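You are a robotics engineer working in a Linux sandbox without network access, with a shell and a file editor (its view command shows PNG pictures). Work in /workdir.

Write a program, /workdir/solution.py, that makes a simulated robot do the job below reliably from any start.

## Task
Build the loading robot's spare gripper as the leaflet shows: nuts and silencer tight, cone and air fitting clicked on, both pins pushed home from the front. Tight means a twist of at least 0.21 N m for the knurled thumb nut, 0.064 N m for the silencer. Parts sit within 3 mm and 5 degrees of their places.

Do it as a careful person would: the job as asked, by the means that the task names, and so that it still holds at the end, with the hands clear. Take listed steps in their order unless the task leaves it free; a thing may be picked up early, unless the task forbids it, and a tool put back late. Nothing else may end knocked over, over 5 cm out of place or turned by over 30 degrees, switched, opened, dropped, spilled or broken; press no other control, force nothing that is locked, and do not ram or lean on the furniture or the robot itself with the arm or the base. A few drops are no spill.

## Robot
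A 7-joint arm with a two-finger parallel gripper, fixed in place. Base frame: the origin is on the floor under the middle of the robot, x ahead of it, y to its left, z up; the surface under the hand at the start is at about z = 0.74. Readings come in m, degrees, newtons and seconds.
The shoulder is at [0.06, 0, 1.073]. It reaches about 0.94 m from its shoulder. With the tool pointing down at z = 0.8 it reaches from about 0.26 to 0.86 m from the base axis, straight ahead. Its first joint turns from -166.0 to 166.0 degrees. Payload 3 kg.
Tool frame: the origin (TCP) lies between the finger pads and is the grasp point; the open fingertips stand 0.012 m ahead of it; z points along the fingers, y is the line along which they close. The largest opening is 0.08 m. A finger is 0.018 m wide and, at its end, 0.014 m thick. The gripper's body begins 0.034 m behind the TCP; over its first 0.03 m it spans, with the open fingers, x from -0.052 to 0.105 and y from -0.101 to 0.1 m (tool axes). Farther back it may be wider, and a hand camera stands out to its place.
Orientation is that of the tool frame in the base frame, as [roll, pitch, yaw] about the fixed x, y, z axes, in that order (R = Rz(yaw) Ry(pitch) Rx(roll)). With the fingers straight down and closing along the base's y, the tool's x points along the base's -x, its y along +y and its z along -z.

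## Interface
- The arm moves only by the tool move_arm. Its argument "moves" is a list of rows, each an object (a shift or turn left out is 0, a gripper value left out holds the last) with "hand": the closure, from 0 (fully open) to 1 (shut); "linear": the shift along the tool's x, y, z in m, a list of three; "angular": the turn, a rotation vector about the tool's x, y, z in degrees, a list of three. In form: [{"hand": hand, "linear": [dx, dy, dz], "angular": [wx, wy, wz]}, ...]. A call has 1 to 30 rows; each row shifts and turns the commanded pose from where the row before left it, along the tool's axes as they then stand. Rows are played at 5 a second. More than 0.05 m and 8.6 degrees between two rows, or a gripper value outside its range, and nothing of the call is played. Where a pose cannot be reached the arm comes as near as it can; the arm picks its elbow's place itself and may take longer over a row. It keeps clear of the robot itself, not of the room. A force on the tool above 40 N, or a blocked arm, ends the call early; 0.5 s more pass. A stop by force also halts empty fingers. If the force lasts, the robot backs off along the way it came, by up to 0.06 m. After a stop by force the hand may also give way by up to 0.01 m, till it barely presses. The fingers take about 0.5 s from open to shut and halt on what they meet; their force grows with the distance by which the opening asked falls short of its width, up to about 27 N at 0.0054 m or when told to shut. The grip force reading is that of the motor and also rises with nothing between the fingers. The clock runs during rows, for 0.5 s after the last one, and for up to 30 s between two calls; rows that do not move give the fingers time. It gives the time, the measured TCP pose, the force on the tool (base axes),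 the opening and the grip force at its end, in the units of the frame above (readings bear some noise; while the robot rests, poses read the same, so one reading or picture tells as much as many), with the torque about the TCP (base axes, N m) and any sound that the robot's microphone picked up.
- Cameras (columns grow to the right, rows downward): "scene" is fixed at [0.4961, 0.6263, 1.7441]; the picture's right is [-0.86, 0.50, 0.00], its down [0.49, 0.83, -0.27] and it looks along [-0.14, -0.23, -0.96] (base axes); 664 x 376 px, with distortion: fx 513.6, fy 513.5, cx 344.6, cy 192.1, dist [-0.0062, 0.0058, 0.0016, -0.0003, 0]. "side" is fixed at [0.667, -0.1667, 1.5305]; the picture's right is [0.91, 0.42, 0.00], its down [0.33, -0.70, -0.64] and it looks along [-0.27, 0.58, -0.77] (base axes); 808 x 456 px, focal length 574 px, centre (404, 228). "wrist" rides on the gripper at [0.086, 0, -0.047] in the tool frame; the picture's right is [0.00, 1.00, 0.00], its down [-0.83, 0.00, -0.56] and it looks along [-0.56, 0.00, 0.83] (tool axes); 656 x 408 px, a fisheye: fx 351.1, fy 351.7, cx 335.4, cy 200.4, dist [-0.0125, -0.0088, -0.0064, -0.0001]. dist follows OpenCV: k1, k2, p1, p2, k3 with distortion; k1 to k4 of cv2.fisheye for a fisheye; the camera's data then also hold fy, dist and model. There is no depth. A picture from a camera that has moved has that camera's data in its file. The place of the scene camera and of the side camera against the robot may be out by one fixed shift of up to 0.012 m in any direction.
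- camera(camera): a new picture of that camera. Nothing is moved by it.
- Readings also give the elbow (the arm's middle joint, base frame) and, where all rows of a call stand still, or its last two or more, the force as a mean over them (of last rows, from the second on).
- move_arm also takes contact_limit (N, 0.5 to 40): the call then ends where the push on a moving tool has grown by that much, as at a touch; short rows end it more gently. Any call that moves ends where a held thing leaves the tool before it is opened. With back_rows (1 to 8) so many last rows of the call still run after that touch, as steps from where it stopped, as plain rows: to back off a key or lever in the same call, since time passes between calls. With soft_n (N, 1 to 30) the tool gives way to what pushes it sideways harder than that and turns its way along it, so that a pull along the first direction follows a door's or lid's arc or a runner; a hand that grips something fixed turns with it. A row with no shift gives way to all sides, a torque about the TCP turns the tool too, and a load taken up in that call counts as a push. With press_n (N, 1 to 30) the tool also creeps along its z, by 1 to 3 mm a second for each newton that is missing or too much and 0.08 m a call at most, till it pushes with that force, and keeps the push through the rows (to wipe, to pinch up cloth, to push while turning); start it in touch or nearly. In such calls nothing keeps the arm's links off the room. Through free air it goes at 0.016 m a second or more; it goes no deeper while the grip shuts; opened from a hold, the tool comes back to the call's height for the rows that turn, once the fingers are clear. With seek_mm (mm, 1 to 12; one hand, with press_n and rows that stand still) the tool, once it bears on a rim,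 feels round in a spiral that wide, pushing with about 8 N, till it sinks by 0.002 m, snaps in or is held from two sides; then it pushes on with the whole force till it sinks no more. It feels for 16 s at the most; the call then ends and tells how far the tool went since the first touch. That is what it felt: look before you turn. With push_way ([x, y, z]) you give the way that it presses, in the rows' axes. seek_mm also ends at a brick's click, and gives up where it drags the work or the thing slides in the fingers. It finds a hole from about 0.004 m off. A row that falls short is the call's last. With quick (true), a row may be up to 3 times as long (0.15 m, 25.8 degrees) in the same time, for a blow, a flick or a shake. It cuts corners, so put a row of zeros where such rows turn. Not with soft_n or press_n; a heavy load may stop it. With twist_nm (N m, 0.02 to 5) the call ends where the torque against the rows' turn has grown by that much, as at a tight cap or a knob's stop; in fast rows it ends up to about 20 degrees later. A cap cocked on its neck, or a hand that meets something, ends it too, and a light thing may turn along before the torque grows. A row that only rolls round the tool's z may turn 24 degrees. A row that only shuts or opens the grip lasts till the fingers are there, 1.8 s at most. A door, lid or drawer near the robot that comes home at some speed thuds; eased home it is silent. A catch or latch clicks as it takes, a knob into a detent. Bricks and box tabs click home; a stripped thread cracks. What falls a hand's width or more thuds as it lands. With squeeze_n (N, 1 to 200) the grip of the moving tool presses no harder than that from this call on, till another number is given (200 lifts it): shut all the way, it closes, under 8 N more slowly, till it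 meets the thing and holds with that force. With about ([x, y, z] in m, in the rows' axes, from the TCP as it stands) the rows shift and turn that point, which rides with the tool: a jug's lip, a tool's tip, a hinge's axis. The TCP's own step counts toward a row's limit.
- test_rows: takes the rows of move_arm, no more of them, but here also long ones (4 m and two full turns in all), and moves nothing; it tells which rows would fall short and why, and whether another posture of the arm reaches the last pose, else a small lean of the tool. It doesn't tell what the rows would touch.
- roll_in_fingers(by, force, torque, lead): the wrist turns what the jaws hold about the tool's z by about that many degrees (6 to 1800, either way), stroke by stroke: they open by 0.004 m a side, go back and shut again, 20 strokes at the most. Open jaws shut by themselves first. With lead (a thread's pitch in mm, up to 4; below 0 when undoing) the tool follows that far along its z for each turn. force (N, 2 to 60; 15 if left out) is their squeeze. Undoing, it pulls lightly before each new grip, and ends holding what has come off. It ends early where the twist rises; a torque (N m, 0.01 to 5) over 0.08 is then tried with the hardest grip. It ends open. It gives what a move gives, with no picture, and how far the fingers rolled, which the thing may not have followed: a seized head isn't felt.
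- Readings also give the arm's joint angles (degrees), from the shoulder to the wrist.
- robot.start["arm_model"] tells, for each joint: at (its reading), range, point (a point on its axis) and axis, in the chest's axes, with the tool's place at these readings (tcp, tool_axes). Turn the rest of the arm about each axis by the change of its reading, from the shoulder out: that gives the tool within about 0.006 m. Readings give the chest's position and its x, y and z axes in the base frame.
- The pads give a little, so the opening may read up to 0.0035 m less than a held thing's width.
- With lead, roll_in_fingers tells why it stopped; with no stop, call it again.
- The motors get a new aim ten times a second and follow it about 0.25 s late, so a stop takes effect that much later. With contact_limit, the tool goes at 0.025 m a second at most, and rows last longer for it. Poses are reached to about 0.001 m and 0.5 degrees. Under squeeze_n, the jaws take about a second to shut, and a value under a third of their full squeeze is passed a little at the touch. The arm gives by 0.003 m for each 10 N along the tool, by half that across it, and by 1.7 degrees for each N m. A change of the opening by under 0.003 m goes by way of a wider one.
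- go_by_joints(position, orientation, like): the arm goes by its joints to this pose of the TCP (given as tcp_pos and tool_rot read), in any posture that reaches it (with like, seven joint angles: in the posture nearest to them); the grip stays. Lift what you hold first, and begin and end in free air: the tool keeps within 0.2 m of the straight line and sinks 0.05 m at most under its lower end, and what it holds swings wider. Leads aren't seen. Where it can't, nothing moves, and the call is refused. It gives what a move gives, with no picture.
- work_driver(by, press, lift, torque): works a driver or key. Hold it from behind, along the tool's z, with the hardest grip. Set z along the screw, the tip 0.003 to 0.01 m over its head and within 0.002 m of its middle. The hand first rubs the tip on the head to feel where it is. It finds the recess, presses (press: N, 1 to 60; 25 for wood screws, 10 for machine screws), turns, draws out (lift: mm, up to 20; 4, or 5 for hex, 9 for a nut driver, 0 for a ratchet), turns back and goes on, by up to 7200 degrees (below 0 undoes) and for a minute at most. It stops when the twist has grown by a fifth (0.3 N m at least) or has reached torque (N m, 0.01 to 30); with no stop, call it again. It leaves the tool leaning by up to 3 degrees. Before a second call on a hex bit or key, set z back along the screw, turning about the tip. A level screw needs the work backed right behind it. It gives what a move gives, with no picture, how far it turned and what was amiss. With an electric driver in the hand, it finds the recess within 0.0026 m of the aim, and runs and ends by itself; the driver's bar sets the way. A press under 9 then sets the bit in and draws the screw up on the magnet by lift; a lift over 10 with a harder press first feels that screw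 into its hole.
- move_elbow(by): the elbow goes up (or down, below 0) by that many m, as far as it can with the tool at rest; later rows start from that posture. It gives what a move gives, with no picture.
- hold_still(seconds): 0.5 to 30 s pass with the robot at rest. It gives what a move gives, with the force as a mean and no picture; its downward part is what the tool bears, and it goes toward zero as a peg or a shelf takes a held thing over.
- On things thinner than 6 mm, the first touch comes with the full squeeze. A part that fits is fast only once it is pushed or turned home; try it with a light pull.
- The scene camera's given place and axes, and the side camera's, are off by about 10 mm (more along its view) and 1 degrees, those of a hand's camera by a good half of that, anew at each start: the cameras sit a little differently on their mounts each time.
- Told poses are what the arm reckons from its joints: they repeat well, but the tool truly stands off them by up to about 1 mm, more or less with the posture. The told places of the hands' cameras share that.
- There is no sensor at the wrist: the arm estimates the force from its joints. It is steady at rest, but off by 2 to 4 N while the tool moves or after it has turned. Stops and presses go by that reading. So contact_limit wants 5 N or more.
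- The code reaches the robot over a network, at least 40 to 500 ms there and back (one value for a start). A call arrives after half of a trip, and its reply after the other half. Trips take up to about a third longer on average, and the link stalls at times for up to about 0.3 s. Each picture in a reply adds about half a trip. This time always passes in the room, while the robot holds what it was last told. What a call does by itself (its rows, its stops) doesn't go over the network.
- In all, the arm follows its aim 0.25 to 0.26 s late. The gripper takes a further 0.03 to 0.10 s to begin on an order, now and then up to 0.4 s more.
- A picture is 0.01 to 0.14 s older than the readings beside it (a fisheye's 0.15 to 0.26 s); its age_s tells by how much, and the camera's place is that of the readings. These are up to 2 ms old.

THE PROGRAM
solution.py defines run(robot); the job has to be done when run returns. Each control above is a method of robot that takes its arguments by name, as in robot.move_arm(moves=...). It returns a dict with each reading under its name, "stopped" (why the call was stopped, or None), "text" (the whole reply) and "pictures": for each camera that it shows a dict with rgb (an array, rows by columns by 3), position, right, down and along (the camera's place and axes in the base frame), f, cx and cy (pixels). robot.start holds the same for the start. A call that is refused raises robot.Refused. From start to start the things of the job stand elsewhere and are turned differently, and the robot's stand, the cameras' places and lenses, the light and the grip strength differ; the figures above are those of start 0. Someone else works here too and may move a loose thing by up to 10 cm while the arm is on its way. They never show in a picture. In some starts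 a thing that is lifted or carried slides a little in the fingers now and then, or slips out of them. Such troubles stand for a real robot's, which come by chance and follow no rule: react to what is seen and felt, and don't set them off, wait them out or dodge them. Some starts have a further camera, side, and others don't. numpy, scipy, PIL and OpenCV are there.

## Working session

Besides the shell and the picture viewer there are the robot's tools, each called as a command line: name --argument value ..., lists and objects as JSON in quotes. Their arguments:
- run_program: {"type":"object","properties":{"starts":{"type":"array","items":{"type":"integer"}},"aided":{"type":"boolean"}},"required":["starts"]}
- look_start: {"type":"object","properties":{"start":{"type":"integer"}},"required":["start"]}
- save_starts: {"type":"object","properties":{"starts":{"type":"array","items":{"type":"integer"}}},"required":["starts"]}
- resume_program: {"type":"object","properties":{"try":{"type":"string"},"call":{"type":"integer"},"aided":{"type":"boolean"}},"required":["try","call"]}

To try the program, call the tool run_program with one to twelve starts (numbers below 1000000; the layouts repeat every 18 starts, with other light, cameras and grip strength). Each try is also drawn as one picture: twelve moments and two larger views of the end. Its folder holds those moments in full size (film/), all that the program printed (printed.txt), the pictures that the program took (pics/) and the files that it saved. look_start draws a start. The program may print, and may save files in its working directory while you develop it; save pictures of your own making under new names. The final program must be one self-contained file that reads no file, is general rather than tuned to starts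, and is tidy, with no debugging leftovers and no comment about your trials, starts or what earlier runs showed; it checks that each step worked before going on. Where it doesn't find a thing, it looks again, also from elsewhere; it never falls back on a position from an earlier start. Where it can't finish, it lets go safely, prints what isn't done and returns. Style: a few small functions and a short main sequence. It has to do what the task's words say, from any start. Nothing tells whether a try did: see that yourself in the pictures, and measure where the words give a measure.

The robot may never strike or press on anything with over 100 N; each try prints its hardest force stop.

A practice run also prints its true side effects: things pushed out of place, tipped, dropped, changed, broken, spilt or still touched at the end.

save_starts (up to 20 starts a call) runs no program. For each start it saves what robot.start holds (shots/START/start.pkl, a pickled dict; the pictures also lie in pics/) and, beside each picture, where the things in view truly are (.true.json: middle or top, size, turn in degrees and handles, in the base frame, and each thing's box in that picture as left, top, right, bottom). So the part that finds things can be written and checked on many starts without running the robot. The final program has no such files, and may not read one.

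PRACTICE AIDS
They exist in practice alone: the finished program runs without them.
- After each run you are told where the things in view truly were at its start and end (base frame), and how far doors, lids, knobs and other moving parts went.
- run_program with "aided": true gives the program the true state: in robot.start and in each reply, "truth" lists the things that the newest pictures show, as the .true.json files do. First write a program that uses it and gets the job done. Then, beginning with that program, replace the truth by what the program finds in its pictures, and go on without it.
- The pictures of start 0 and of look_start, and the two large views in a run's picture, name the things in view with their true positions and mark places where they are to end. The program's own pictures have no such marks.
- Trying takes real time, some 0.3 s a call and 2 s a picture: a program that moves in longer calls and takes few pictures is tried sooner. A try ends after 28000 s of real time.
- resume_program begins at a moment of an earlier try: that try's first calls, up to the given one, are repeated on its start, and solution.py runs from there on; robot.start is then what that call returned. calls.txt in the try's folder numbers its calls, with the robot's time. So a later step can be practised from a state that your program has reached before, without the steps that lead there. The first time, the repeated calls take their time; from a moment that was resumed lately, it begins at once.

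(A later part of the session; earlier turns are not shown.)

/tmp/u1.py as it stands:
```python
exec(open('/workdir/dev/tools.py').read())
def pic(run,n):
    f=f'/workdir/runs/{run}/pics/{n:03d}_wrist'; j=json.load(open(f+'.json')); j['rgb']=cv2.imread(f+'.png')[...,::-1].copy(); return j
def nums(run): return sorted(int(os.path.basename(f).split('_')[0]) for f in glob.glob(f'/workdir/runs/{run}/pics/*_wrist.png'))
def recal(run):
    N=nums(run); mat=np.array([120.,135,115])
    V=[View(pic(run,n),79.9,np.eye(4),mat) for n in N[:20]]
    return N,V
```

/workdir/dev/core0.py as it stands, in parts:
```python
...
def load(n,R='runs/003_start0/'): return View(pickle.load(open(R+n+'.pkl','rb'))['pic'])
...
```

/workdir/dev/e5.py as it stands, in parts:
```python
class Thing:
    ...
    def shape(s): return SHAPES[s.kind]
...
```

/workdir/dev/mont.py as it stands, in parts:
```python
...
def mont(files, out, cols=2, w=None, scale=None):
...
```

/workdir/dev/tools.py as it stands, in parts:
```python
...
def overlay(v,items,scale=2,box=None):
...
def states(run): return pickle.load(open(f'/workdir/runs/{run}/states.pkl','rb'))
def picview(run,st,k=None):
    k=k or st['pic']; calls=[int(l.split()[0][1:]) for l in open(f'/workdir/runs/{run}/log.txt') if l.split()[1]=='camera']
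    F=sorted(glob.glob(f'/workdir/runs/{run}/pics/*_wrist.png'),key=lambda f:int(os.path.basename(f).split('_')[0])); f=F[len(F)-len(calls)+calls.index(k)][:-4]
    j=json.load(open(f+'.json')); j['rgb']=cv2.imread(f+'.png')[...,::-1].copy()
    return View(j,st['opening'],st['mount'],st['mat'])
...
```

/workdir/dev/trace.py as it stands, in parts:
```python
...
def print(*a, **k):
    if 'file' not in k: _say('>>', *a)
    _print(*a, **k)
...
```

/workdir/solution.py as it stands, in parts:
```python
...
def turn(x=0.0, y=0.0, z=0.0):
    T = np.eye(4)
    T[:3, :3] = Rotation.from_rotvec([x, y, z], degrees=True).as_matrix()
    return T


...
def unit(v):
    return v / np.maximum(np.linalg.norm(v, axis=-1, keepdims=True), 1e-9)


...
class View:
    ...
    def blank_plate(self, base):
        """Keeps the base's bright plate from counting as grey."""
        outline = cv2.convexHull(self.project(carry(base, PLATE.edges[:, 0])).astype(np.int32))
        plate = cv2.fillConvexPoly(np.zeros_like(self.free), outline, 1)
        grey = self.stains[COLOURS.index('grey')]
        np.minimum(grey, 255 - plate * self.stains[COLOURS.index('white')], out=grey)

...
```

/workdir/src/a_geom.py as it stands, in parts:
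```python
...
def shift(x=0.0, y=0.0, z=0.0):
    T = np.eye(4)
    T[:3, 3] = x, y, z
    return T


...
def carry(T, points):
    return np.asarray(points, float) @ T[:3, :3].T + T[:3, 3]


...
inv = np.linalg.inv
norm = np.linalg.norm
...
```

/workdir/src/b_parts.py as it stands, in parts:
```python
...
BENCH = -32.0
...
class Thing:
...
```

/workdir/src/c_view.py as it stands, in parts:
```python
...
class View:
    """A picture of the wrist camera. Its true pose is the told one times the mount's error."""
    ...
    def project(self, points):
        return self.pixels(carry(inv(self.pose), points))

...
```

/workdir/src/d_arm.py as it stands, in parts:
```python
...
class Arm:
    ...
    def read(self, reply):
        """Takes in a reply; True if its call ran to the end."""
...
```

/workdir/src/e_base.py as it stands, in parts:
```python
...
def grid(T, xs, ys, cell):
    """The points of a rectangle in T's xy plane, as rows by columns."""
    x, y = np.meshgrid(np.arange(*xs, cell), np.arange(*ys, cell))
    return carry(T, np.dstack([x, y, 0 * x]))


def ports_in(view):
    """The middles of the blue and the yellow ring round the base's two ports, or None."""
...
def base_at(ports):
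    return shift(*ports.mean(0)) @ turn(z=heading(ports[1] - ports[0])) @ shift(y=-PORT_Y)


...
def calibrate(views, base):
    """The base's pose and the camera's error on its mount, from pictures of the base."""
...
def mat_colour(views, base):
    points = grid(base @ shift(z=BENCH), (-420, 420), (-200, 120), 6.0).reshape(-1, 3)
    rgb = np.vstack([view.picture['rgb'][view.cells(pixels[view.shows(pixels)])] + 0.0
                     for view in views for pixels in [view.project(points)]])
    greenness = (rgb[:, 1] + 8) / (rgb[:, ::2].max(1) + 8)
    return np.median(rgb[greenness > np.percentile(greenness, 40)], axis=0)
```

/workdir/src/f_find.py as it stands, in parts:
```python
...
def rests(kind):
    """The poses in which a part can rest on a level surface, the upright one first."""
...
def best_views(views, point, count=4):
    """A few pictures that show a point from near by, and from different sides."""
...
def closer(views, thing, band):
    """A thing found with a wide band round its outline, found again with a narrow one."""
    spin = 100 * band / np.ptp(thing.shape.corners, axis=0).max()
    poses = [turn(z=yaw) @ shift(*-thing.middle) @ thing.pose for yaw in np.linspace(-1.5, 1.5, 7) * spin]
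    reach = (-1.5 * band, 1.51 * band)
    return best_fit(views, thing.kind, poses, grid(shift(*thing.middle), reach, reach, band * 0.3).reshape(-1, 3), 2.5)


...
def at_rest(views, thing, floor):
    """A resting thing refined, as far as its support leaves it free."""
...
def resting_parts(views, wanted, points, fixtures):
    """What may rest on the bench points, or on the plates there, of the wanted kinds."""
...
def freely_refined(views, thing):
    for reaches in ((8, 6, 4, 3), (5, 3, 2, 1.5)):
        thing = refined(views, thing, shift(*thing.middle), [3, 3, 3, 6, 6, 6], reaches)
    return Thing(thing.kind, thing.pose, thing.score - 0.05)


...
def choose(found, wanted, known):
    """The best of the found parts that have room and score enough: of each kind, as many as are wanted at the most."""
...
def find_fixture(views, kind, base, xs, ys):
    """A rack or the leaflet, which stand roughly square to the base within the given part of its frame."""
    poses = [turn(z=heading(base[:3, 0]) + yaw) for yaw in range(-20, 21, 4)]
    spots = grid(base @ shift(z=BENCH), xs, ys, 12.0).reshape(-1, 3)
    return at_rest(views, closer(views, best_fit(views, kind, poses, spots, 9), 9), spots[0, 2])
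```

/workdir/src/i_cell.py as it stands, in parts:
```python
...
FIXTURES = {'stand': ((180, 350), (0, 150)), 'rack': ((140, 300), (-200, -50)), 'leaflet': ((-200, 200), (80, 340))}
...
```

```bash
cd /workdir; export OMP_NUM_THREADS=1; cat >> /tmp/u1.py <<'E'
def setup(run,first=2):
    N,V=recal(run); V=V[first:first+14]
    base,mount=calibrate(V,base_at(ports_in(V[1]))); mat=mat_colour([View(v.picture,79.9,mount,np.array([120.,135,115])) for v in V],base)
    V=[View(v.picture,79.9,mount,mat) for v in V]
    return base,mount,mat,V
E
python3 - <<'E'
exec(open('/tmp/u1.py').read())
run='021_start321'
base,mount,mat,V=setup(run); floor=base[2,3]+BENCH
fix=[find_fixture(V[5:],k,base,*w) for k,w in FIXTURES.items()]
pts=grid(base@shift(z=BENCH),(100,340),(-240,-50),3.0)
found=list(resting_parts(V,Counter(pin=2),pts,[Thing('base',base)]+fix))
parts=choose(found,Counter(pin=2),[])
def d(t): 
    P=inv(base)@t.pose; return f'{t.kind} sc {t.score:.2f} tip {P[:3,3]+[0,0,32]} axis {P[:3,2]} pitch {np.degrees(np.arcsin(P[2,2])):.1f} low {carry(t.pose,t.shape.corners)[:,2].min()-floor:.1f}'
for p in parts: print(d(p))
print('rack',(inv(base)@fix[1].pose)[:3,3])
v=View(pic(run,749),40,mount,mat)
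p=min(parts,key=lambda t:norm(v.project(t.middle)-[350,240]))
fits=[at_rest([v],g,floor) for g in (p,closer([v],p,6))]
for f in fits: print('close',d(f))
fr=freely_refined([v]+best_views(V,p.middle),fits[0]); print('free',d(fr))
fr2=freely_refined([v],fits[0]); print('free1',d(fr2))
ims=[overlay(v,[(t.shape,t.pose),(fix[1].shape,fix[1].pose)],3,600) for t in (fits[0],fr)]
for w in best_views(V,p.middle)[:2]: ims.append(overlay(w,[(fr.shape,fr.pose),(fix[1].shape,fix[1].pose)],4,600))
mont(ims,'/tmp/a.png',2)
print([ (round(r[2,2],3)) for r in rests('pin')])
E
grep -h "lock pin" -A0 shots/15/pics/*.true.json | head -0; python3 - <<'E'
import json,glob
for s in (2,4,12,14,15):
  L={}
  for f in glob.glob(f'/workdir/shots/{s}/pics/*.true.json'):
    for t in json.load(open(f))['things']:
        if t['name']=='lock pin': L[tuple(t['centre'])]={k:v for k,v in t.items() if k not in('box','name')}
  print(s,list(L.values()))
E
```

```text
pin sc 0.80 tip [249.54 -87.16  17.97] axis [-0.01 -1.   -0.03] pitch -1.8 low 8.2
pin sc 0.72 tip [ 203.08 -128.4     7.01] axis [-0.96 -0.26  0.01] pitch 0.8 low 0.2
rack [ 219.52 -127.15  -32.03]
close pin sc 0.70 tip [ 203.62 -128.26    6.83] axis [-0.96 -0.26  0.01] pitch 0.8 low -0.0
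close pin sc 0.70 tip [ 203.58 -128.15    6.84] axis [-0.96 -0.27  0.01] pitch 0.7 low -0.0
free pin sc 0.81 tip [ 202.49 -128.76   13.77] axis [-0.96 -0.26 -0.07] pitch -3.9 low 1.2
free1 pin sc 0.85 tip [ 201.36 -129.21   14.63] axis [-0.96 -0.26 -0.05] pitch -2.9 low 3.4
[np.float64(1.0), np.float64(0.0), np.float64(-1.0)]
2 [{'centre': [0.419, 0.258, 0.756], 'size': [0.016, 0.074, 0.016], 'yaw': 90.0, 'tilt': 0, 'foot_top_z': [0.748, 0.764]}, {'centre': [0.466, 0.227, 0.756], 'size': [0.016, 0.074, 0.016], 'yaw': -45.0, 'tilt': 5, 'foot_top_z': [0.747, 0.765]}]
4 [{'centre': [0.49, -0.06, 0.756], 'size': [0.016, 0.074, 0.016], 'yaw': -90.0, 'tilt': 5, 'foot_top_z': [0.747, 0.765]}, {'centre': [0.492, -0.112, 0.756], 'size': [0.016, 0.074, 0.016], 'yaw': -123.0, 'tilt': 0, 'foot_top_z': [0.748, 0.764]}]
12 [{'centre': [0.374, 0.195, 0.756], 'size': [0.016, 0.074, 0.016], 'yaw': 140.0, 'tilt': 0, 'foot_top_z': [0.748, 0.764]}, {'centre': [0.431, 0.191, 0.756], 'size': [0.016, 0.074, 0.016], 'yaw': -45.0, 'tilt': 5, 'foot_top_z': [0.747, 0.765]}]
14 [{'centre': [0.042, -0.374, 0.748], 'size': [0.016, 0.074, 0.016], 'yaw': -68.0, 'tilt': 45, 'foot_top_z': [0.736, 0.759]}, {'centre': [0.015, -0.466, 0.756], 'size': [0.016, 0.074, 0.016], 'yaw': -135.0, 'tilt': 5, 'foot_top_z': [0.747, 0.765]}]
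15 [{'centre': [0.398, 0.205, 0.751], 'size': [0.016, 0.074, 0.016], 'yaw': -120.0, 'tilt': 6, 'foot_top_z': [0.739, 0.763]}, {'centre': [0.466, 0.156, 0.756], 'size': [0.016, 0.074, 0.016], 'yaw': -45.0, 'tilt': 5, 'foot_top_z': [0.747, 0.765]}]
```

View /tmp/a.png

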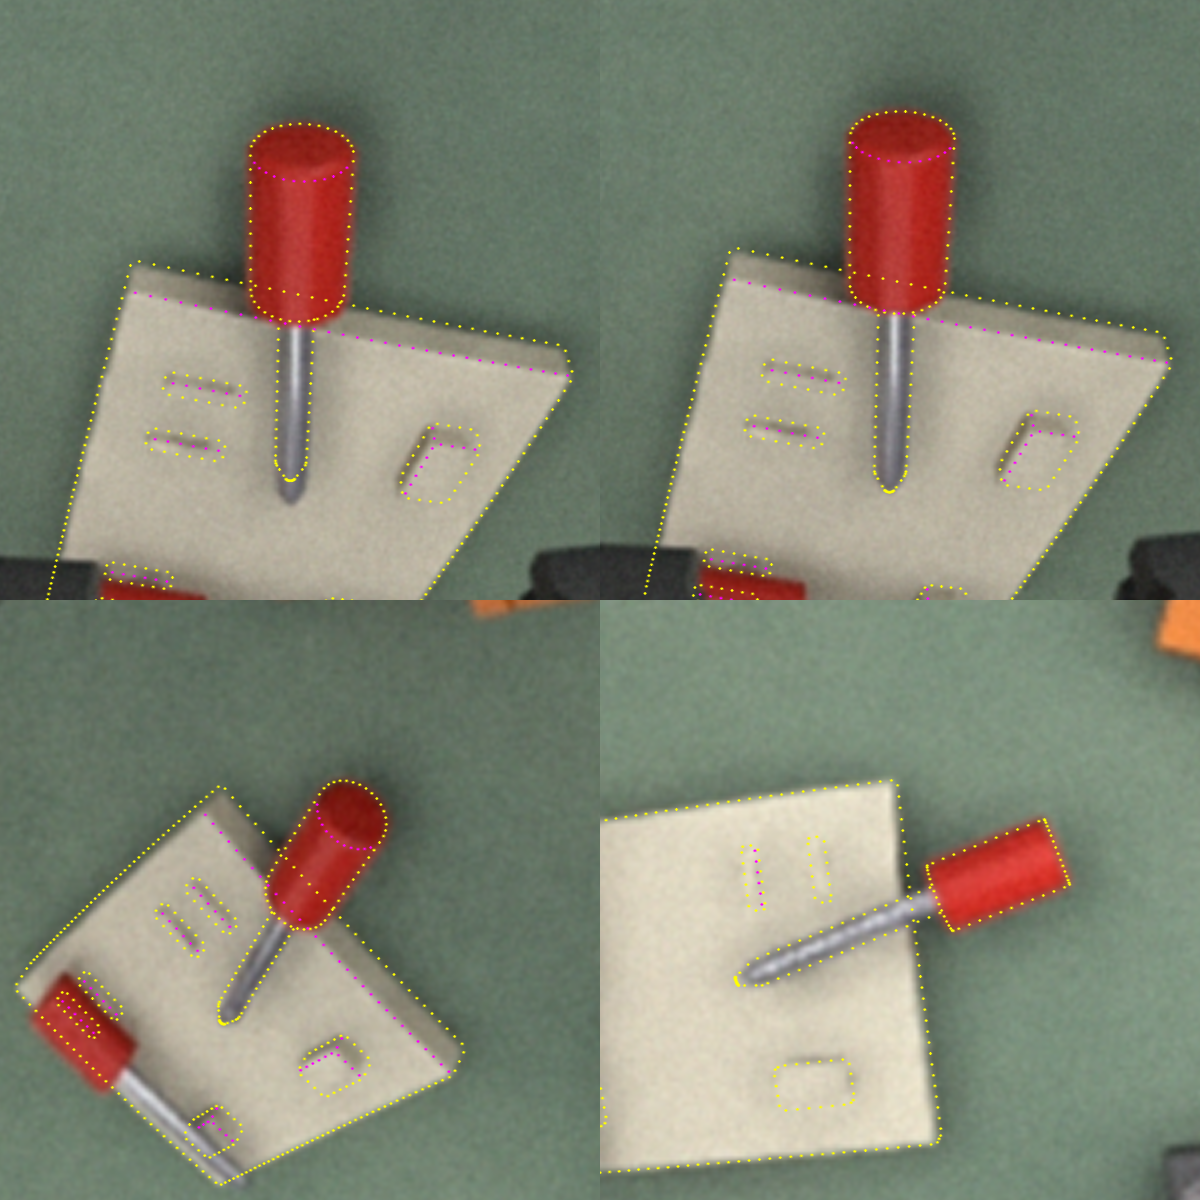

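```bash
cd /workdir; head -c 1500 runs/020_start303/log.txt; echo; for d in runs/020_start* runs/019_start* runs/018_start*; do echo -n "$d: "; grep -c "seek_mm" $d/log.txt 2>/dev/null; done | tr '\n' ' '; echo; grep -n "seek" runs/020_start303/log.txt | cut -c1-400 | head; cat dev/trace.py
```

```text
#1 move_arm n=11 {} t: 2.8 | tcp_pos: [0.2787, 0.4164, 1.0498] | tool_rot: [-179.9, -15.0, -117.7] | wrist_force: [-2.1, 1.2, 1.3] | mean force: [-2.89, 1.96, 1.57] | wrist_torque: [-0.17, -0.13, -0.1] | gripper_width: 0.08 | grip_force: 0.1 | joint angles: [47.4, -3.3, 14.7, 123.2, 0.7, 75.0, -0.6]
#2 camera n=0 {'camera': 'wrist'} taken
#3 move_arm n=15 {} t: 6.6 | tcp_pos: [0.3446, 0.3992, 0.9161] | tool_rot: [-179.9, -10.3, 152.0] | wrist_force: [-0.7, 1.5, -0.1] | mean force: [-0.5, 1.54, -0.44] | wrist_torque: [-0.17, -0.04, 0.16] | gripper_width: 0.08 | grip_force: 0.2 | joint angles: [41.8, 5.4, 10.5, 137.3, 14.2, 40.2, 69.2]
#4 camera n=0 {'camera': 'wrist'} taken
#5 move_arm n=10 {} t: 9.3 | tcp_pos: [0.2826, 0.3613, 0.9022] | tool_rot: [179.9, 15.1, -157.8] | wrist_force: [-0.6, 0.5, 2.3] | mean force: [-0.79, 0.4, 2.52] | wrist_torque: [-0.1, 0.12, -0.08] | gripper_width: 0.08 | grip_force: 0.1 | joint angles: [43.3, -5.3, 14.0, 158.1, -27.0, 16.2, 60.4]
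#6 camera n=0 {'camera': 'wrist'} taken
#7 move_arm n=10 {} t: 12.0 | tcp_pos: [0.379, 0.4165, 0.888] | tool_rot: [-179.9, -28.1, -127.9] | wrist_force: [-1.2, 1.4, 3.1] | wrist_torque: [-0.08, -0.13, 0.13] | gripper_width: 0.08 | grip_force: 0.0 | joint angles: [47.2, 26.0, 5.8, 108.4, -2.3, 73.8, 2.1]
#8 camera n=0 {'camera': 'wrist'} taken
#9 move_arm n=10 {} t: 14.7 | tcp_pos: [0.3621, 0.3164, 0.9068] | tool_rot: [-179.8, 12.0, -88.1] | wrist_force: [-1.3, 1.6, 3.3] | mean force: [-1.45, 1.49, 3.06] | wrist_to
runs/020_start300: 15 runs/020_start301: 4 runs/020_start302: 3 runs/020_start303: 4 runs/020_start304: 0 runs/020_start305: 5 runs/020_start306: 0 runs/020_start307: 1 runs/020_start308: 5 runs/020_start309: 2 runs/020_start310: 5 runs/020_start311: 3 runs/019_start230: 6 runs/019_start231: 3 runs/019_start232: 3 runs/019_start233: 19 runs/019_start234: 2 runs/019_start235: 19 runs/019_start236: 6 runs/019_start237: 12 runs/019_start238: 0 runs/019_start239: 0 runs/019_start240: 1 runs/019_start241: 5 runs/018_start212: 0 runs/018_start213: 1 runs/018_start214: 4 runs/018_start216: 74 runs/018_start219: 3 runs/018_start220: 0 runs/018_start222: 4 runs/018_start223: 12 runs/018_start225: 0 runs/018_start226: 0 runs/018_start228: 0 runs/018_start229: 82 
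552:#552 move_arm n=7 {'press_n': 10, 'push_way': [-0.0157, 0.0035, 0.9999], 'seek_mm': 3} t: 826.9 | tcp_pos: [0.437, 0.3645, 0.8809] | tool_rot: [-179.8, -1.3, 4.4] | wrist_force: [-0.5, -0.4, 0.9] | mean force: [-1.92, -1.0, 6.59] | wrist_torque: [0.02, -0.12, 0.04] | gripper_width: 0.0276 | grip_force: 45.2 | joint angles: [30.1, 13.6, 13.6, 133.4, -7.3, 32.4, -134.9] | the tool went since the
708:#708 move_arm n=7 {'press_n': 10, 'push_way': [-0.0, -0.0052, 1.0], 'seek_mm': 3} t: 1040.0 | tcp_pos: [0.3792, 0.4209, 0.8756] | tool_rot: [180.0, -0.1, -47.3] | wrist_force: [-1.3, 0.4, -0.8] | mean force: [-1.4, -0.53, 4.36] | wrist_torque: [-0.21, -0.07, 0.12] | gripper_width: 0.0244 | grip_force: 44.8 | joint angles: [30.5, 15.9, 21.8, 131.7, -10.6, 34.0, -72.4] | the tool went since the 
755:#755 move_arm n=7 {'press_n': 10, 'push_way': [-0.0244, 0.0052, 0.9997], 'seek_mm': 3} t: 1109.9 | tcp_pos: [0.3572, 0.4439, 0.9266] | tool_rot: [-179.4, -0.7, -135.0] | wrist_force: [-0.1, 0.2, 1.3] | mean force: [0.01, -0.09, 3.94] | wrist_torque: [-0.13, 0.23, 0.12] | gripper_width: 0.0078 | grip_force: 45.0 | joint angles: [44.2, 10.0, 12.1, 129.2, -3.8, 41.8, 14.1] | the tool went since t
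798:#798 move_arm n=7 {'press_n': 10, 'push_way': [-0.9997, 0.0027, -0.0244], 'seek_mm': 3} t: 1200.6 | tcp_pos: [0.3208, 0.415, 0.8788] | tool_rot: [-147.8, 0.3, -135.1] | wrist_force: [-0.6, -0.5, -1.7] | mean force: [-3.19, -2.66, -1.09] | wrist_torque: [-0.04, -0.19, -0.29] | gripper_width: 0.0144 | grip_force: 45.4 | joint angles: [29.1, 19.4, 38.3, 128.5, -49.0, 61.5, 56.4] | the tool went s


# ======== dev tracing (not part of the final program)
import pickle as _pk, time as _tm, traceback as _tb
_K = {'seal collar': 'collar', 'cylinder barrel': 'barrel', 'piston': 'piston', 'return spring': 'spring', 'gripper head': 'head', 'rod bush': 'bush',
      'gripper jaw': 'jaw', 'lock pin': 'pin', 'jaw pad': 'pad', 'drive cone': 'cone', 'knurled thumb nut': 'nut', 'air fitting': 'fitting'}
np.set_printoptions(suppress=True, precision=1, linewidth=200)
class _Rec:
    def __init__(s, r):
        s.r = r; s.start = r.start; s.Refused = r.Refused; s.k = RESUME[1] if RESUME else 0; s.last = r.start; s.truth = r.start.get('truth'); s.log = open('log.txt', 'w'); s.tr = open('trace.txt', 'w'); s.pic = 0; s.states = {}; s.seen = {}
    def __getattr__(s, name):
        def f(**kw):
            o = getattr(s.r, name)(**kw); s.k += 1
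            if 'tcp_pos' in o: s.last = o
            if name == 'camera':
                s.truth = o.get('truth'); s.pic = s.k
                for n in {t['name'] for t in s.truth or []}:
                    s.seen = {q: t for q, t in s.seen.items() if q[0] != n or len([1 for t in s.truth if t['name'] == n]) < KIT.get(_K.get(n), 1)}
                    for t in s.truth:
                        if t['name'] == n: s.seen[n, tuple(np.round(t['centre'], 2))] = t
            lines = [l for l in o['text'].split('\n') if not l.startswith(('chest', 'elbow', 'joints allow', 'truth'))]
            s.log.write(f"#{s.k} {name} n={len(kw.get('moves', []))} { {k: v for k, v in kw.items() if k != 'moves'} } " + ' | '.join(lines)[:900] + '\n'); s.log.flush()
            if name != 'camera' and ('leant' in o['text'] or 'passed its limit' in o['text'] or 'blocked' in o['text'] or 'left the tool' in o['text'] or 'heard' in o['text'] or 'seek_mm' in kw or 'short: row' in o['text'] or 'fell short' in o['text'] or 'out of reach' in o['text']):
                _say('    !', [l[:150] for l in lines if not l.startswith(('t:', 'tcp', 'tool', 'wrist', 'grip', 'joint', 'mean', 'stops so', 'hardest'))])
            return o
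        return f
def _say(*a): print(f'#{_R.k} {_R.last.get("t", 0):.0f}s', *a, file=_R.tr, flush=True)
def _true(thing):
    L = [t for t in _R.truth or [] if _K.get(t['name']) == thing.kind]
    if not L: return ''
    t = min(L, key=lambda t: norm(np.array(t['centre']) * 1000 - thing.middle))
    return f"err {(thing.middle - np.array(t['centre']) * 1000) @ _C.base[:3, :3]} tilt {t.get('tilt')}"
def _keep(tag, **kw):
    c = _C
    _R.states[_R.k, tag] = dict(base=c.base, mount=c.arm.mount, mat=c.arm.mat, opening=c.arm.opening, pic=_R.pic, pose=c.arm.pose, load=c.load and (c.load.kind, c.load.held, c.load.width), truth=_R.truth,
        **{n: [(t.kind, t.pose) for t in getattr(c, n)] for n in ('built', 'loose', 'fixtures')}, **kw)
    _pk.dump(_R.states, open('states.pkl', 'wb'))
_seen = []
def _wrap(name, before=None, after=None, owner=None):
    g = getattr(owner, name) if owner else globals()[name]
    def f(*a, **k):
        ctx = before(*a, **k) if before else None
        t0 = _tm.process_time(); r = g(*a, **k)
        if after: after(r, ctx, *a, **k)
        return r
    setattr(owner, name, f) if owner else globals().__setitem__(name, f)
def _setc(c, *a):
    global _C; _C = c
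def _loc(t): return f'{t.kind}{carry(inv(_C.base), t.middle).round().astype(int).tolist()}' + ('' if t.pose[2, 2] > .97 else f'z{t.pose[2, 2]:.1f}') + f' {t.score:.2f}'
_wrap('refined', after=lambda r, c, *a, **k: _seen.append(r))
_wrap('__init__', _setc, lambda r, c, cell, arm: _say('base', gap(np.eye(4), cell.base), 'mount', gap(np.eye(4), arm.mount)), Cell)
_wrap('take_stock', lambda c, *a, **k: len(c.loose), lambda r, n, c, v, *a, **k: _say('  stock', len(v), [_loc(t) + ' ' + _true(t) for t in c.loose[n:] if k or t.pose[2, 2] < .97 or t.score < .55], 'missing', dict(c.missing()), _where(c.missing())), Cell)
_wrap('look', None, lambda v, _, a: setattr(v, 'k', _R.k), Arm)
def _where(kinds): return [(_K[n], carry(inv(_C.base), np.array(t['centre']) * 1000).round().astype(int).tolist(), t.get('tilt')) for (n, i), t in _R.seen.items() if _K.get(n) in kinds]
def _strays(v, kind, *a):
    _C.thorough = getattr(_C, 'thorough', 0) + 1
    if _C.thorough > 4 and DROP: raise _GiveUp()
    _keep('stray', views=[(w.k, w.opening) for w in v], kind=kind, seen=dict(_R.seen)); t0 = _tm.process_time()
    L = sorted(_stray(v, kind, *a), key=lambda t: -t.score); _say('  strays', round(_tm.process_time() - t0), 's', [_loc(t) for t in L[:3]]); return L
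_stray, stray_parts = stray_parts, _strays
class _GiveUp(Exception): pass
_skipped, _inspect = [], inspect
def inspect(c, s, a): return 0 if any(s is q for q in _skipped) else _inspect(c, s, a)
_go, _build = Cell.go, build
def _dropping_go(c, target):
    if c.load and c.drop:
        c.drop = False; arm = c.arm
        def play(rows, **o):
            del arm.play; rows = [dict(r) for r in rows][:30]; k = int(_rng.integers(int(.3 * len(rows)), len(rows)))
            rows[k]['hand'] = 1 - (c.load.width + 7) / 80; arm.play(rows[:k + 3] + [{}] * 3); arm.grip(0); _say('  DROP row', k, 'of', len(rows), carry(inv(c.base), arm.pose[:3, 3]).round()); return False
        arm.play = play
    _go(c, target)
_bring = bring
def bring(c, pose):
    if _R.k - c.k0 > 520 and DROP: raise _GiveUp()
    if c.drop and c.early:
        c.drop = False; arm = c.arm; arm.move(shift(z=_rng.uniform(8, 22)) @ arm.pose, step=10, rest=0); arm.grip(c.load.width + 7); arm.move(shift(z=15) @ arm.pose, rest=3); arm.move(shift(z=100) @ arm.pose); arm.grip(0); _say('  DROP early'); c.check_load()
    _bring(c, pose)
def _dropping_build(c, step):
    c.drop, c.thorough = _rng.random() < DROP * (.6 if step.kind in ('fitting', 'silencer', 'collar', 'barrel', 'head', 'pin') else 1.7 if step.kind == 'pad' else 1), 0
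    c.pinch, c.early, c.k0 = c.drop and _rng.random() < .1, _rng.random() < .25, _R.k
    try: _build(c, step)
    except (Trouble, _GiveUp) as e:
        _say('  FAILED', step.kind, e)
        if not DROP or step.kind in ('collar', 'barrel', 'piston', 'head', 'jaw'): raise Trouble('gave up')
        c.built.append(Thing(step.kind, c.base @ step.seat)); _skipped.append(step)
Cell.go, build = _dropping_go, _dropping_build
_plan_for = plan_for
def plan_for(c, t, e, d, g=holds):
    if g is pinches: c.pinch = False
    return None if c.pinch and not c.drop and t.pose[2, 2] < .97 else _plan_for(c, t, e, d, g)
_wrap('knocked_off', None, lambda r, _, c: r and _say('  KNOCKED', r))
_wrap('build', lambda c, s: (_say(s.kind.upper(), 'cpu', round(_tm.process_time())), _keep('build')))
_wrap('plan_for', None, lambda p, _, c, t, e, d, g=holds: (p or d) and _say('  plan', g.__name__, _loc(t), p and f'c{p.cost:.1f} lean {lean(p.hand):.0f}/{lean(p.end @ inv(p.held)):.0f} roll {wrist_roll(p.hand):.0f}/{wrist_roll(p.end @ inv(p.held)):.0f} w{p.width} at {inv(p.held)[:3, 3]}'))
_wrap('look_closely', lambda c, t, h, l: t.pose, lambda r, p, c, t, h, l: (_say('  look', r, [round(float(s.score), 2) for s in _seen[-2:]], 'moved', gap(p, t.pose), _true(t)), _keep('look', before=(t.kind, p), after=t.pose)))
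_wrap('grasp', None, lambda r, _, c, t, p: _say('  grasp w', round(c.arm.opening, 1), 'off', gap(p.hand, c.arm.pose), 'F', c.arm.force, 'g', _R.last['grip_force']))
_wrap('regard', lambda c: (_seen.clear(), c.load.held)[1], lambda r, h, c: (_say('  regard', r, len(_seen), gap(np.eye(4), c.load.held @ inv(h)), round(float(_seen[0].score), 2), round(float(max(s.score for s in _seen)), 2), _true(Thing(c.load.kind, c.arm.pose @ c.load.held))), _keep('regard', before=h)))
_wrap('way_left', None, lambda r, _, c, seat: _lefts.append(round(float(r), 1)) if not _lefts or abs(_lefts[-1] - r) > .15 else 0)
_lefts = []
_wrap('push_home', lambda *a: _lefts.clear(), lambda r, _, c, s, seat: _say('  push', r, _lefts, 'at', (inv(seat) @ c.arm.pose @ c.load.held)[:3, 3], 'F', c.arm.force, 'J', np.round(c.arm.joints).astype(int).tolist()))
_wrap('start_thread', None, lambda r, _, c, s, a: _say('  thread caught', round(a), 'left', round(way_left(c, c.base @ s.seat), 1)))
_rolls = []
_wrap('roll', lambda a, *x, **k: wrist_roll(a.pose), lambda r, w, a, *x, **k: k and _rolls.append(f'{w - wrist_roll(a.pose):.0f}{"" if r else "!"}'), Arm)
_wrap('forget', lambda c, t: _tb.extract_stack()[-3].name != 'approach' and _say('  FORGET', _loc(t), _true(t)), None, Cell)
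_wrap('swing', None, lambda r, _, c, s: _rolls.append(f'[{wrist_roll(r[0]):.0f}/{r[1]}]'))
_wrap('straighten', lambda a, t: list(a.joints), lambda r, j, a, t: abs(j[2]) > 22 and _say('  straighten', np.round(j).astype(int).tolist(), '>', np.round(a.joints).astype(int).tolist()), Arm)
_wrap('fasten', lambda *a: _rolls.clear(), lambda r, _, c, s, seat: _say('  fasten', r, ' '.join(_rolls), 'left', round(way_left(c, seat), 1) if c.load else None, 'F', c.arm.force))
_wrap('inspect', lambda *a: _seen.clear(), lambda r, _, c, s, a: (_say('  inspect', r if r is None else round(r, 1), [(round(float((inv(c.base @ s.seat) @ t.pose)[2, 3]), 1), round(float(t.score), 2)) for t in _seen[:1] + sorted(_seen[1:], key=lambda t: -t.score)[:2]], _true(Thing(s.kind, c.base @ s.seat))), _keep('inspect', step=STEPS.index(s) if 0 else [i for i, q in enumerate(STEPS) if q is s][0])))
_wrap('detour', None, lambda r, _, c, t, s, m: _say('  detour', m, _loc(r[0]), 'end z', round(r[1].end[2, 2], 1)))
_wrap('set_down', lambda c, p: _say('  set down at', carry(inv(c.base), p[:3, 3])))
_print = print
def print(*a, **k):
    if 'file' not in k: _say('>>', *a)
    _print(*a, **k)
_run = run
def run(robot):
    global _R, STEPS, _rng; _R = _Rec(robot); _rng = np.random.default_rng(int(robot.start['pictures']['wrist']['rgb'].sum()))
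    if RESUME:
        st = _pk.loads(RESUME[0])
        def init(c, arm):
            _setc(c); c.arm, c.base, arm.mount, arm.mat = arm, st['base'], st['mount'], st['mat']; c.floor = c.base[2, 3] + BENCH; c.load = None; c.lost_at = None; c.asides = itertools.cycle((-100, 50, 100, -50)); c.failed_grips = []; c.headroom = 12
            for n in ('built', 'loose', 'fixtures'): setattr(c, n, [Thing(*t) for t in st[n]])
        Cell.__init__ = init; STEPS = STEPS[len(st['built']) - 1:][:RESUME[2]]
    try: _run(_R)
    except Exception: _tb.print_exc(); _say(_tb.format_exc())
```

```bash
cd /workdir; for d in runs/020_start* runs/019_start* runs/018_start* runs/017_start* runs/016_start*; do [ -f $d/trace.txt ] || continue; awk -v d=$(basename $d) '/ [A-Z]+ cpu/{p=($3=="PIN")} p&&/regard/{r=$0} p&&/ push /{sub(/ F .*/,""); sub(/^[^ ]* [^ ]* */,""); n=gsub(/,/,","); if(n>1||$0~/False/){sub(/^[^ ]* [^ ]* */,"",r); print d, $0, "|", r}}' $d/trace.txt; done | cut -c1-220; echo; awk '/ [A-Z]+ cpu/{p=($3=="PIN")} p' runs/020_start303/trace.txt | cut -c1-250
```

```text
020_start301 push True [55.2, 47.7, -0.7] at [-3.4 -2.5 -0.8] | regard True 27 [ 0.4 -0.1  0.2  0.  -0.5  0.2] 0.88 0.88 
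020_start302 push True [55.9, 8.5, 2.5, -0.2] at [-1.4  1.2 -0.2] | regard True 27 [ 0.2 -0.2  0.2  0.1 -0.1  0.6] 0.84 0.84 
020_start303 push True [56.5, 44.4, -0.8, -1.6] at [-7.6 -8.  -1.6] | regard True 27 [-0.3  0.  -0.3 -0.  -1.  -0. ] 0.8 0.8 
020_start305 push True [56.0, 22.8, 1.8, 0.1] at [1.1 0.1 0.1] | regard True 27 [ 1.   0.   0.1 -0.  -0.3  0. ] 0.79 0.79 
020_start311 push True [56.2, 9.5, 1.8, 0.4] at [0.3 1.5 0.4] | regard True 27 [ 0.4 -0.   0.3  0.  -0.4  0. ] 0.81 0.82 
019_start230 push True [56.0, 41.0, 39.5, 38.9, -11.7] at [-16.  -19.7 -11.7] | regard True 27 [ 0.3 -0.2 -0.9  0.1 -1.1 -0.2] 0.65 0.65 err [0.3 0.3 2.7] tilt 150
019_start230 push True [56.3, 46.5, 0.1, -1.0] at [ 2.4  4.6 -1. ] | regard True 27 [ 0.2 -0.1 -0.4  0.   1.8 -0. ] 0.69 0.69 err [-0.5  1.1 -1.2] tilt 63
019_start231 push True [56.5, 44.2, -1.9, -2.8] at [ 1.5  3.4 -2.8] | regard True 27 [ 0.3 -0.   0.8  0.  -8.4 -0. ] 0.51 0.76 err [-0.3  2.8  0.7] tilt 14
019_start234 push True [56.4, 8.0, -0.6] at [-1.1 -0.3 -0.6] | regard True 27 [ 1.3 -0.1  0.1  0.1 -0.3  0.4] 0.82 0.82 err [-0.2 -1.   2. ] tilt 35
018_start214 push True [56.0, 9.6, 2.7, 1.3] at [ 1.1 -0.5  1.3] | regard True 27 [ 0.4 -0.1  0.4  0.1 -0.8  0.5] 0.82 0.82 err [-1.1 -0.2  1.6] tilt 35
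018_start214 push True [55.3, 47.7, 1.9, 0.5] at [1.5 0.  0.5] | regard True 27 [-1.   0.   0.3 -0.  -1.   0.2] 0.75 0.75 err [-0.7 -0.2 -0.6] tilt 166
018_start222 push True [55.9, 13.1, -0.7] at [-0.8  0.2 -0.7] | regard True 27 [ 0.9 -0.   0.5  0.  -0.4  0. ] 0.8 0.8 err [ 0.3 -0.6 -0.3] tilt 38
018_start223 push True [56.0, 7.3, -0.1, -1.9] at [ 0.3  0.3 -1.9] | regard True 27 [ 0.7 -0.1 -1.1  0.   1.3 -0.4] 0.68 0.68 err [-0.8  1.6  0.4] tilt 55
018_start229 push True [55.8, 8.8, -1.5] at [-2.3 -0.4 -1.5] | regard True 27 [ 0.6 -0.1 -0.2  0.  -0.8  0.3] 0.82 0.82 err [-0.5 -0.6  1. ] tilt 35
016_start206 push True [56.1, 40.7, -0.6] at [-0.7 -1.3 -0.7] | regard True 27 [ 0.6 -0.2  0.6  0.  -0.4  0.5] 0.71 0.71 err [-0.4  0.7  0.1] tilt 35

#784 1156s PIN cpu 72
#786 1166s   look True [0.75, 0.74] moved [ 0.1  0.1  0.1 -0.   0.   0. ] 
#787 1166s   plan holds pin[167, -138, -25]z0.0 0.66 c13.1 lean 0/32 roll -110/-58 w15 at [-3.2 -6.  71. ]
#792 1178s   grasp w 14.4 off [ 0.2  0.3  0.4 -0.2  0.3  0. ] F [ 0.5 -0.2  3.3] g 45.4
#795 1183s   regard True 27 [-0.3  0.  -0.3 -0.  -1.  -0. ] 0.8 0.8 
#798 1201s     ! ['the tool went since the first touch: [0.0302, 0.0346, 0.0095]', 'stopped in row 7: it sank and bears again, or is held from two sides; the commanded pose is now the measured one']
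#800 1203s   push True [56.5, 44.4, -0.8, -1.6] at [-7.6 -8.  -1.6] F [-2.1 -1.3  0.5] J [29, 19, 38, 128, -49, 62, 56]
#802 1206s   fasten True  left -1.5 F [-1.  -0.8  0.4]
#802 1206s   set down at [369.4 -14.  -22.3]
#805 1212s   regard True 27 [ 0.4 -0.1  0.1  0.  -6.7  0. ] 0.78 0.83 
#809 1218s   FORGET pin[360, -50, -23]z-0.0 1.00 
#811 1222s   inspect None [(0.6, 0.04), (4.0, 0.08), (31.0, 0.08)] 
#813 1226s   straighten [14, -9, 46, 153, 5, 14, 11] > [49, -12, 2, 131, 0, 61, 30]
#815 1228s   inspect 0.7 [(0.7, 0.59), (2.6, 0.52), (7.4, 0.46)] 
#821 1236s   stock 3 ['pin[362, -51, -25]z-0.0 0.77 '] missing {} []
#823 1244s   look True [0.75, 0.75] moved [ 0.3 -0.2 -0.5  0.1 -0.2  0. ] 
#824 1244s   plan holds pin[362, -51, -24]z0.0 0.77 c12.0 lean 0/32 roll -26/-58 w15 at [-3.2 -5.9 71. ]
#831 1255s   grasp w 14.4 off [-0.6  0.3 -0.5 -0.4  0.   0.2] F [2.  0.4 0.8] g 44.7
#834 1260s   regard True 27 [ 1.5 -0.  -0.2  0.   0.8  0. ] 0.83 0.83 
#837 1271s   push True [55.8, -0.7] at [-0.1 -0.2 -0.7] F [-0.9 -3.2  0.3] J [79, 16, -14, 130, -35, 50, 47]
#839 1274s   fasten True  left 0.2 F [ 1.3 -2.1 -0.9]
#843 1278s   inspect 0.3 [(0.3, 0.81), (2.6, 0.59), (8.6, 0.37)] 
#843 1278s PIN cpu 91
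#845 1285s   straighten [85, -9, -29, 153, 2, 16, -18] > [19, -12, 0, 131, 0, 61, -25]
#847 1288s   look True [0.82, 0.85] moved [ 1.  -0.3  0.7  0.7 -1.2  0.2] 
#848 1288s   plan holds pin[249, -125, -16]z0.0 0.81 c16.0 lean 1/43 roll -19/-49 w15 at [-3.7 -6.9 71.1]
#853 1298s   grasp w 14.4 off [ 0.1  0.1  0.1  0.5  0.2 -0.2] F [ 0.5 -1.3 -0.3] g 45.1
#856 1302s   regard True 27 [ 0.3 -0.  -0.   0.  -0.2  0. ] 0.91 0.91 
#858 1312s   push True [55.9, -0.3] at [-1.1  0.4 -0.3] F [ 0.5 -1.1  0.3] J [12, 16, 26, 135, 51, 50, -48]
#860 1314s   fasten True  left -0.4 F [ 0.2 -1.5  0.8]
#864 1320s   straighten [11, 13, 26, 140, 53, 50, -51] > [48, -12, 2, 131, 0, 61, 5]
#866 1323s   inspect 0.6 [(0.6, 0.87), (3.6, 0.68), (7.8, 0.36)] 
```

```bash
cd /workdir; export OMP_NUM_THREADS=1; cmp solution.py bak/solution_021.py && diff -r src bak/src_021 && echo same; cat > /tmp/u2.py <<'E'
exec(open('/tmp/u1.py').read())
def pitched(thing, angle):
    low = carry(thing.pose, thing.shape.corners)[:, 2].min()
    pose = shift(*thing.middle) @ turn(*angle * unit(np.cross(thing.pose[:3, 2], Z))) @ shift(*-thing.middle) @ thing.pose
    return Thing(thing.kind, shift(z=low - carry(pose, thing.shape.corners)[:, 2].min()) @ pose)
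pit=lambda t: np.degrees(np.arcsin(t.pose[2,2]))
CASES=[]
for d in sorted(glob.glob('/workdir/runs/0[12][0-9]_start*')):
    run=os.path.basename(d)
    if run<'016' or not os.path.exists(d+'/states.pkl'): continue
    try: S=states(run)
    except Exception: continue
    for (k,tag),st in S.items():
        if tag=='look' and st['before'][0]=='pin': CASES.append((run,k,st))
E
python3 - <<'E'
exec(open('/tmp/u2.py').read())
print(len(CASES))
for run,k,st in CASES:
    floor=st['base'][2,3]+BENCH; t=Thing('pin',st['after']); low=carry(t.pose,t.shape.corners)[:,2].min()-floor
    if low>2.5: continue
    v=picview(run,st); v.blank_plate(st['base'])
    F=[at_rest([v],pitched(t,a),floor) for a in (-9,-6,-3,0,3,6)]
    tr=[q for q in st['truth'] or [] if q['name']=='lock pin']
    tz=min(tr,key=lambda q:norm(np.array(q['centre'])*1000-t.middle))['centre'][2]*1000-floor if tr else np.nan
    print(run,k,int(run.split('start')[1])%18,(inv(st['base'])@t.pose)[:2,3].round(),f'p{pit(t):.1f} truez {tz:.1f}',' '.join(f'{pit(f):.1f}:{f.score:.2f}' for f in F))
E
```

```text
same
89
016_start199 978 1 [-11. -93.] p0.0 truez 8.5 -8.9:0.70 -5.8:0.70 -3.2:0.74 0.0:0.71 3.0:0.67 6.0:0.69
016_start199 986 1 [-11. -93.] p0.1 truez 8.5 -8.8:0.69 -5.8:0.72 -3.0:0.75 0.2:0.74 3.1:0.71 6.1:0.68
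016_start205 1141 7 [ 245. -186.] p0.0 truez 8.8 -8.9:0.72 -5.8:0.79 -3.1:0.71 0.0:0.73 3.0:0.65 6.1:0.59
016_start205 1178 7 [ 359. -235.] p-0.1 truez 8.8 -9.4:0.59 -5.8:0.68 -2.6:0.76 -0.1:0.76 2.5:0.69 5.8:0.66
018_start214 1003 16 [ 105. -208.] p-0.1 truez 7.8 -9.1:0.64 -5.8:0.69 -2.9:0.74 -0.2:0.77 2.5:0.70 5.8:0.67
018_start214 1026 16 [  78. -207.] p-0.2 truez 7.8 -9.2:0.65 -5.9:0.65 -2.7:0.75 -0.2:0.75 2.5:0.70 5.8:0.68
018_start216 1120 0 [ 78. -98.] p-90.0 truez 36.8 -81.0:0.37 -84.0:0.42 -87.0:0.53 -90.0:0.73 -87.0:0.60 -84.0:0.46
018_start216 1147 0 [  77. -189.] p-0.1 truez 7.8 -9.2:0.65 -5.6:0.72 -2.7:0.75 -0.1:0.78 2.6:0.76 5.9:0.69
018_start223 994 7 [  42. -190.] p-0.1 truez 8.1 -8.6:0.72 -5.7:0.77 -2.7:0.80 -0.2:0.82 2.5:0.76 5.8:0.74
019_start230 1202 14 [  33. -252.] p0.2 truez 8.1 -9.0:0.51 -5.6:0.57 -2.1:0.81 0.1:0.80 2.7:0.68 6.2:0.71
019_start230 1236 14 [-191.   -7.] p-0.0 truez 8.1 -9.2:0.67 -6.1:0.68 -2.6:0.76 -0.1:0.80 2.6:0.73 5.9:0.65
019_start230 1275 14 [-189.   -5.] p0.2 truez 8.1 -9.0:0.52 -5.6:0.48 -2.4:0.57 0.2:0.56 2.9:0.50 6.2:0.53
019_start230 1308 14 [-189.   -6.] p-0.0 truez 8.1 -9.0:0.70 -6.1:0.68 -2.4:0.80 0.0:0.76 2.6:0.68 6.0:0.68
019_start230 1350 14 [-189.  -94.] p0.0 truez 8.1 -9.2:0.78 -6.3:0.74 -2.5:0.85 0.0:0.84 2.7:0.82 5.9:0.74
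019_start230 1382 14 [-190.   -5.] p0.0 truez 8.1 -9.0:0.70 -6.3:0.73 -2.4:0.82 -0.1:0.78 2.7:0.70 6.0:0.66
019_start230 1405 14 [-190.   -5.] p0.1 truez 8.1 -8.8:0.71 -6.0:0.71 -2.3:0.80 0.1:0.79 2.8:0.71 6.1:0.68
019_start230 1443 14 [-187.   -5.] p-0.1 truez 8.1 -9.3:0.49 -5.6:0.48 -2.8:0.51 -0.2:0.54 2.4:0.48 5.7:0.44
019_start230 1480 14 [-188.  -93.] p-0.0 truez 8.1 -9.2:0.79 -6.4:0.75 -2.7:0.81 -0.0:0.81 2.6:0.79 5.8:0.73
019_start230 1513 14 [ 130. -157.] p-0.6 truez 8.1 -9.7:0.38 -6.4:0.42 -3.3:0.67 -0.5:0.79 2.1:0.78 5.3:0.55
019_start230 1538 14 [ 304. -233.] p0.7 truez 8.1 -8.1:0.58 -5.2:0.64 -2.5:0.68 0.9:0.69 3.4:0.64 6.5:0.59
019_start231 1024 15 [ 204. -128.] p0.3 truez 11.4 -8.6:0.74 -5.0:0.83 -3.2:0.73 0.2:0.70 3.2:0.71 6.6:0.66
019_start231 1048 15 [ 202. -127.] p0.1 truez 11.4 -8.8:0.83 -5.4:0.85 -3.2:0.81 -0.1:0.70 3.0:0.69 6.0:0.67
019_start237 1004 3 [  45. -114.] p0.1 truez 7.7 -9.0:0.71 -5.8:0.70 -2.9:0.72 0.3:0.71 3.2:0.66 6.2:0.62
019_start237 1039 3 [-172. -117.] p0.2 truez 7.7 -8.6:0.52 -5.6:0.55 -2.8:0.64 0.4:0.69 3.1:0.67 6.3:0.58
020_start302 745 14 [ 130. -156.] p-0.6 truez nan -9.8:0.30 -6.3:0.38 -3.3:0.46 -0.5:0.81 2.3:0.57 5.4:0.51
020_start302 768 14 [ 327. -181.] p0.4 truez nan -8.5:0.52 -5.5:0.57 -2.6:0.61 0.8:0.71 3.5:0.63 6.3:0.58
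020_start303 786 15 [ 203. -128.] p0.4 truez nan -8.6:0.72 -5.1:0.79 -3.0:0.78 0.4:0.76 3.4:0.73 6.3:0.70
020_start303 823 15 [371. -14.] p0.1 truez nan -8.8:0.57 -5.8:0.61 -3.0:0.65 0.2:0.75 3.1:0.64 6.0:0.63
```

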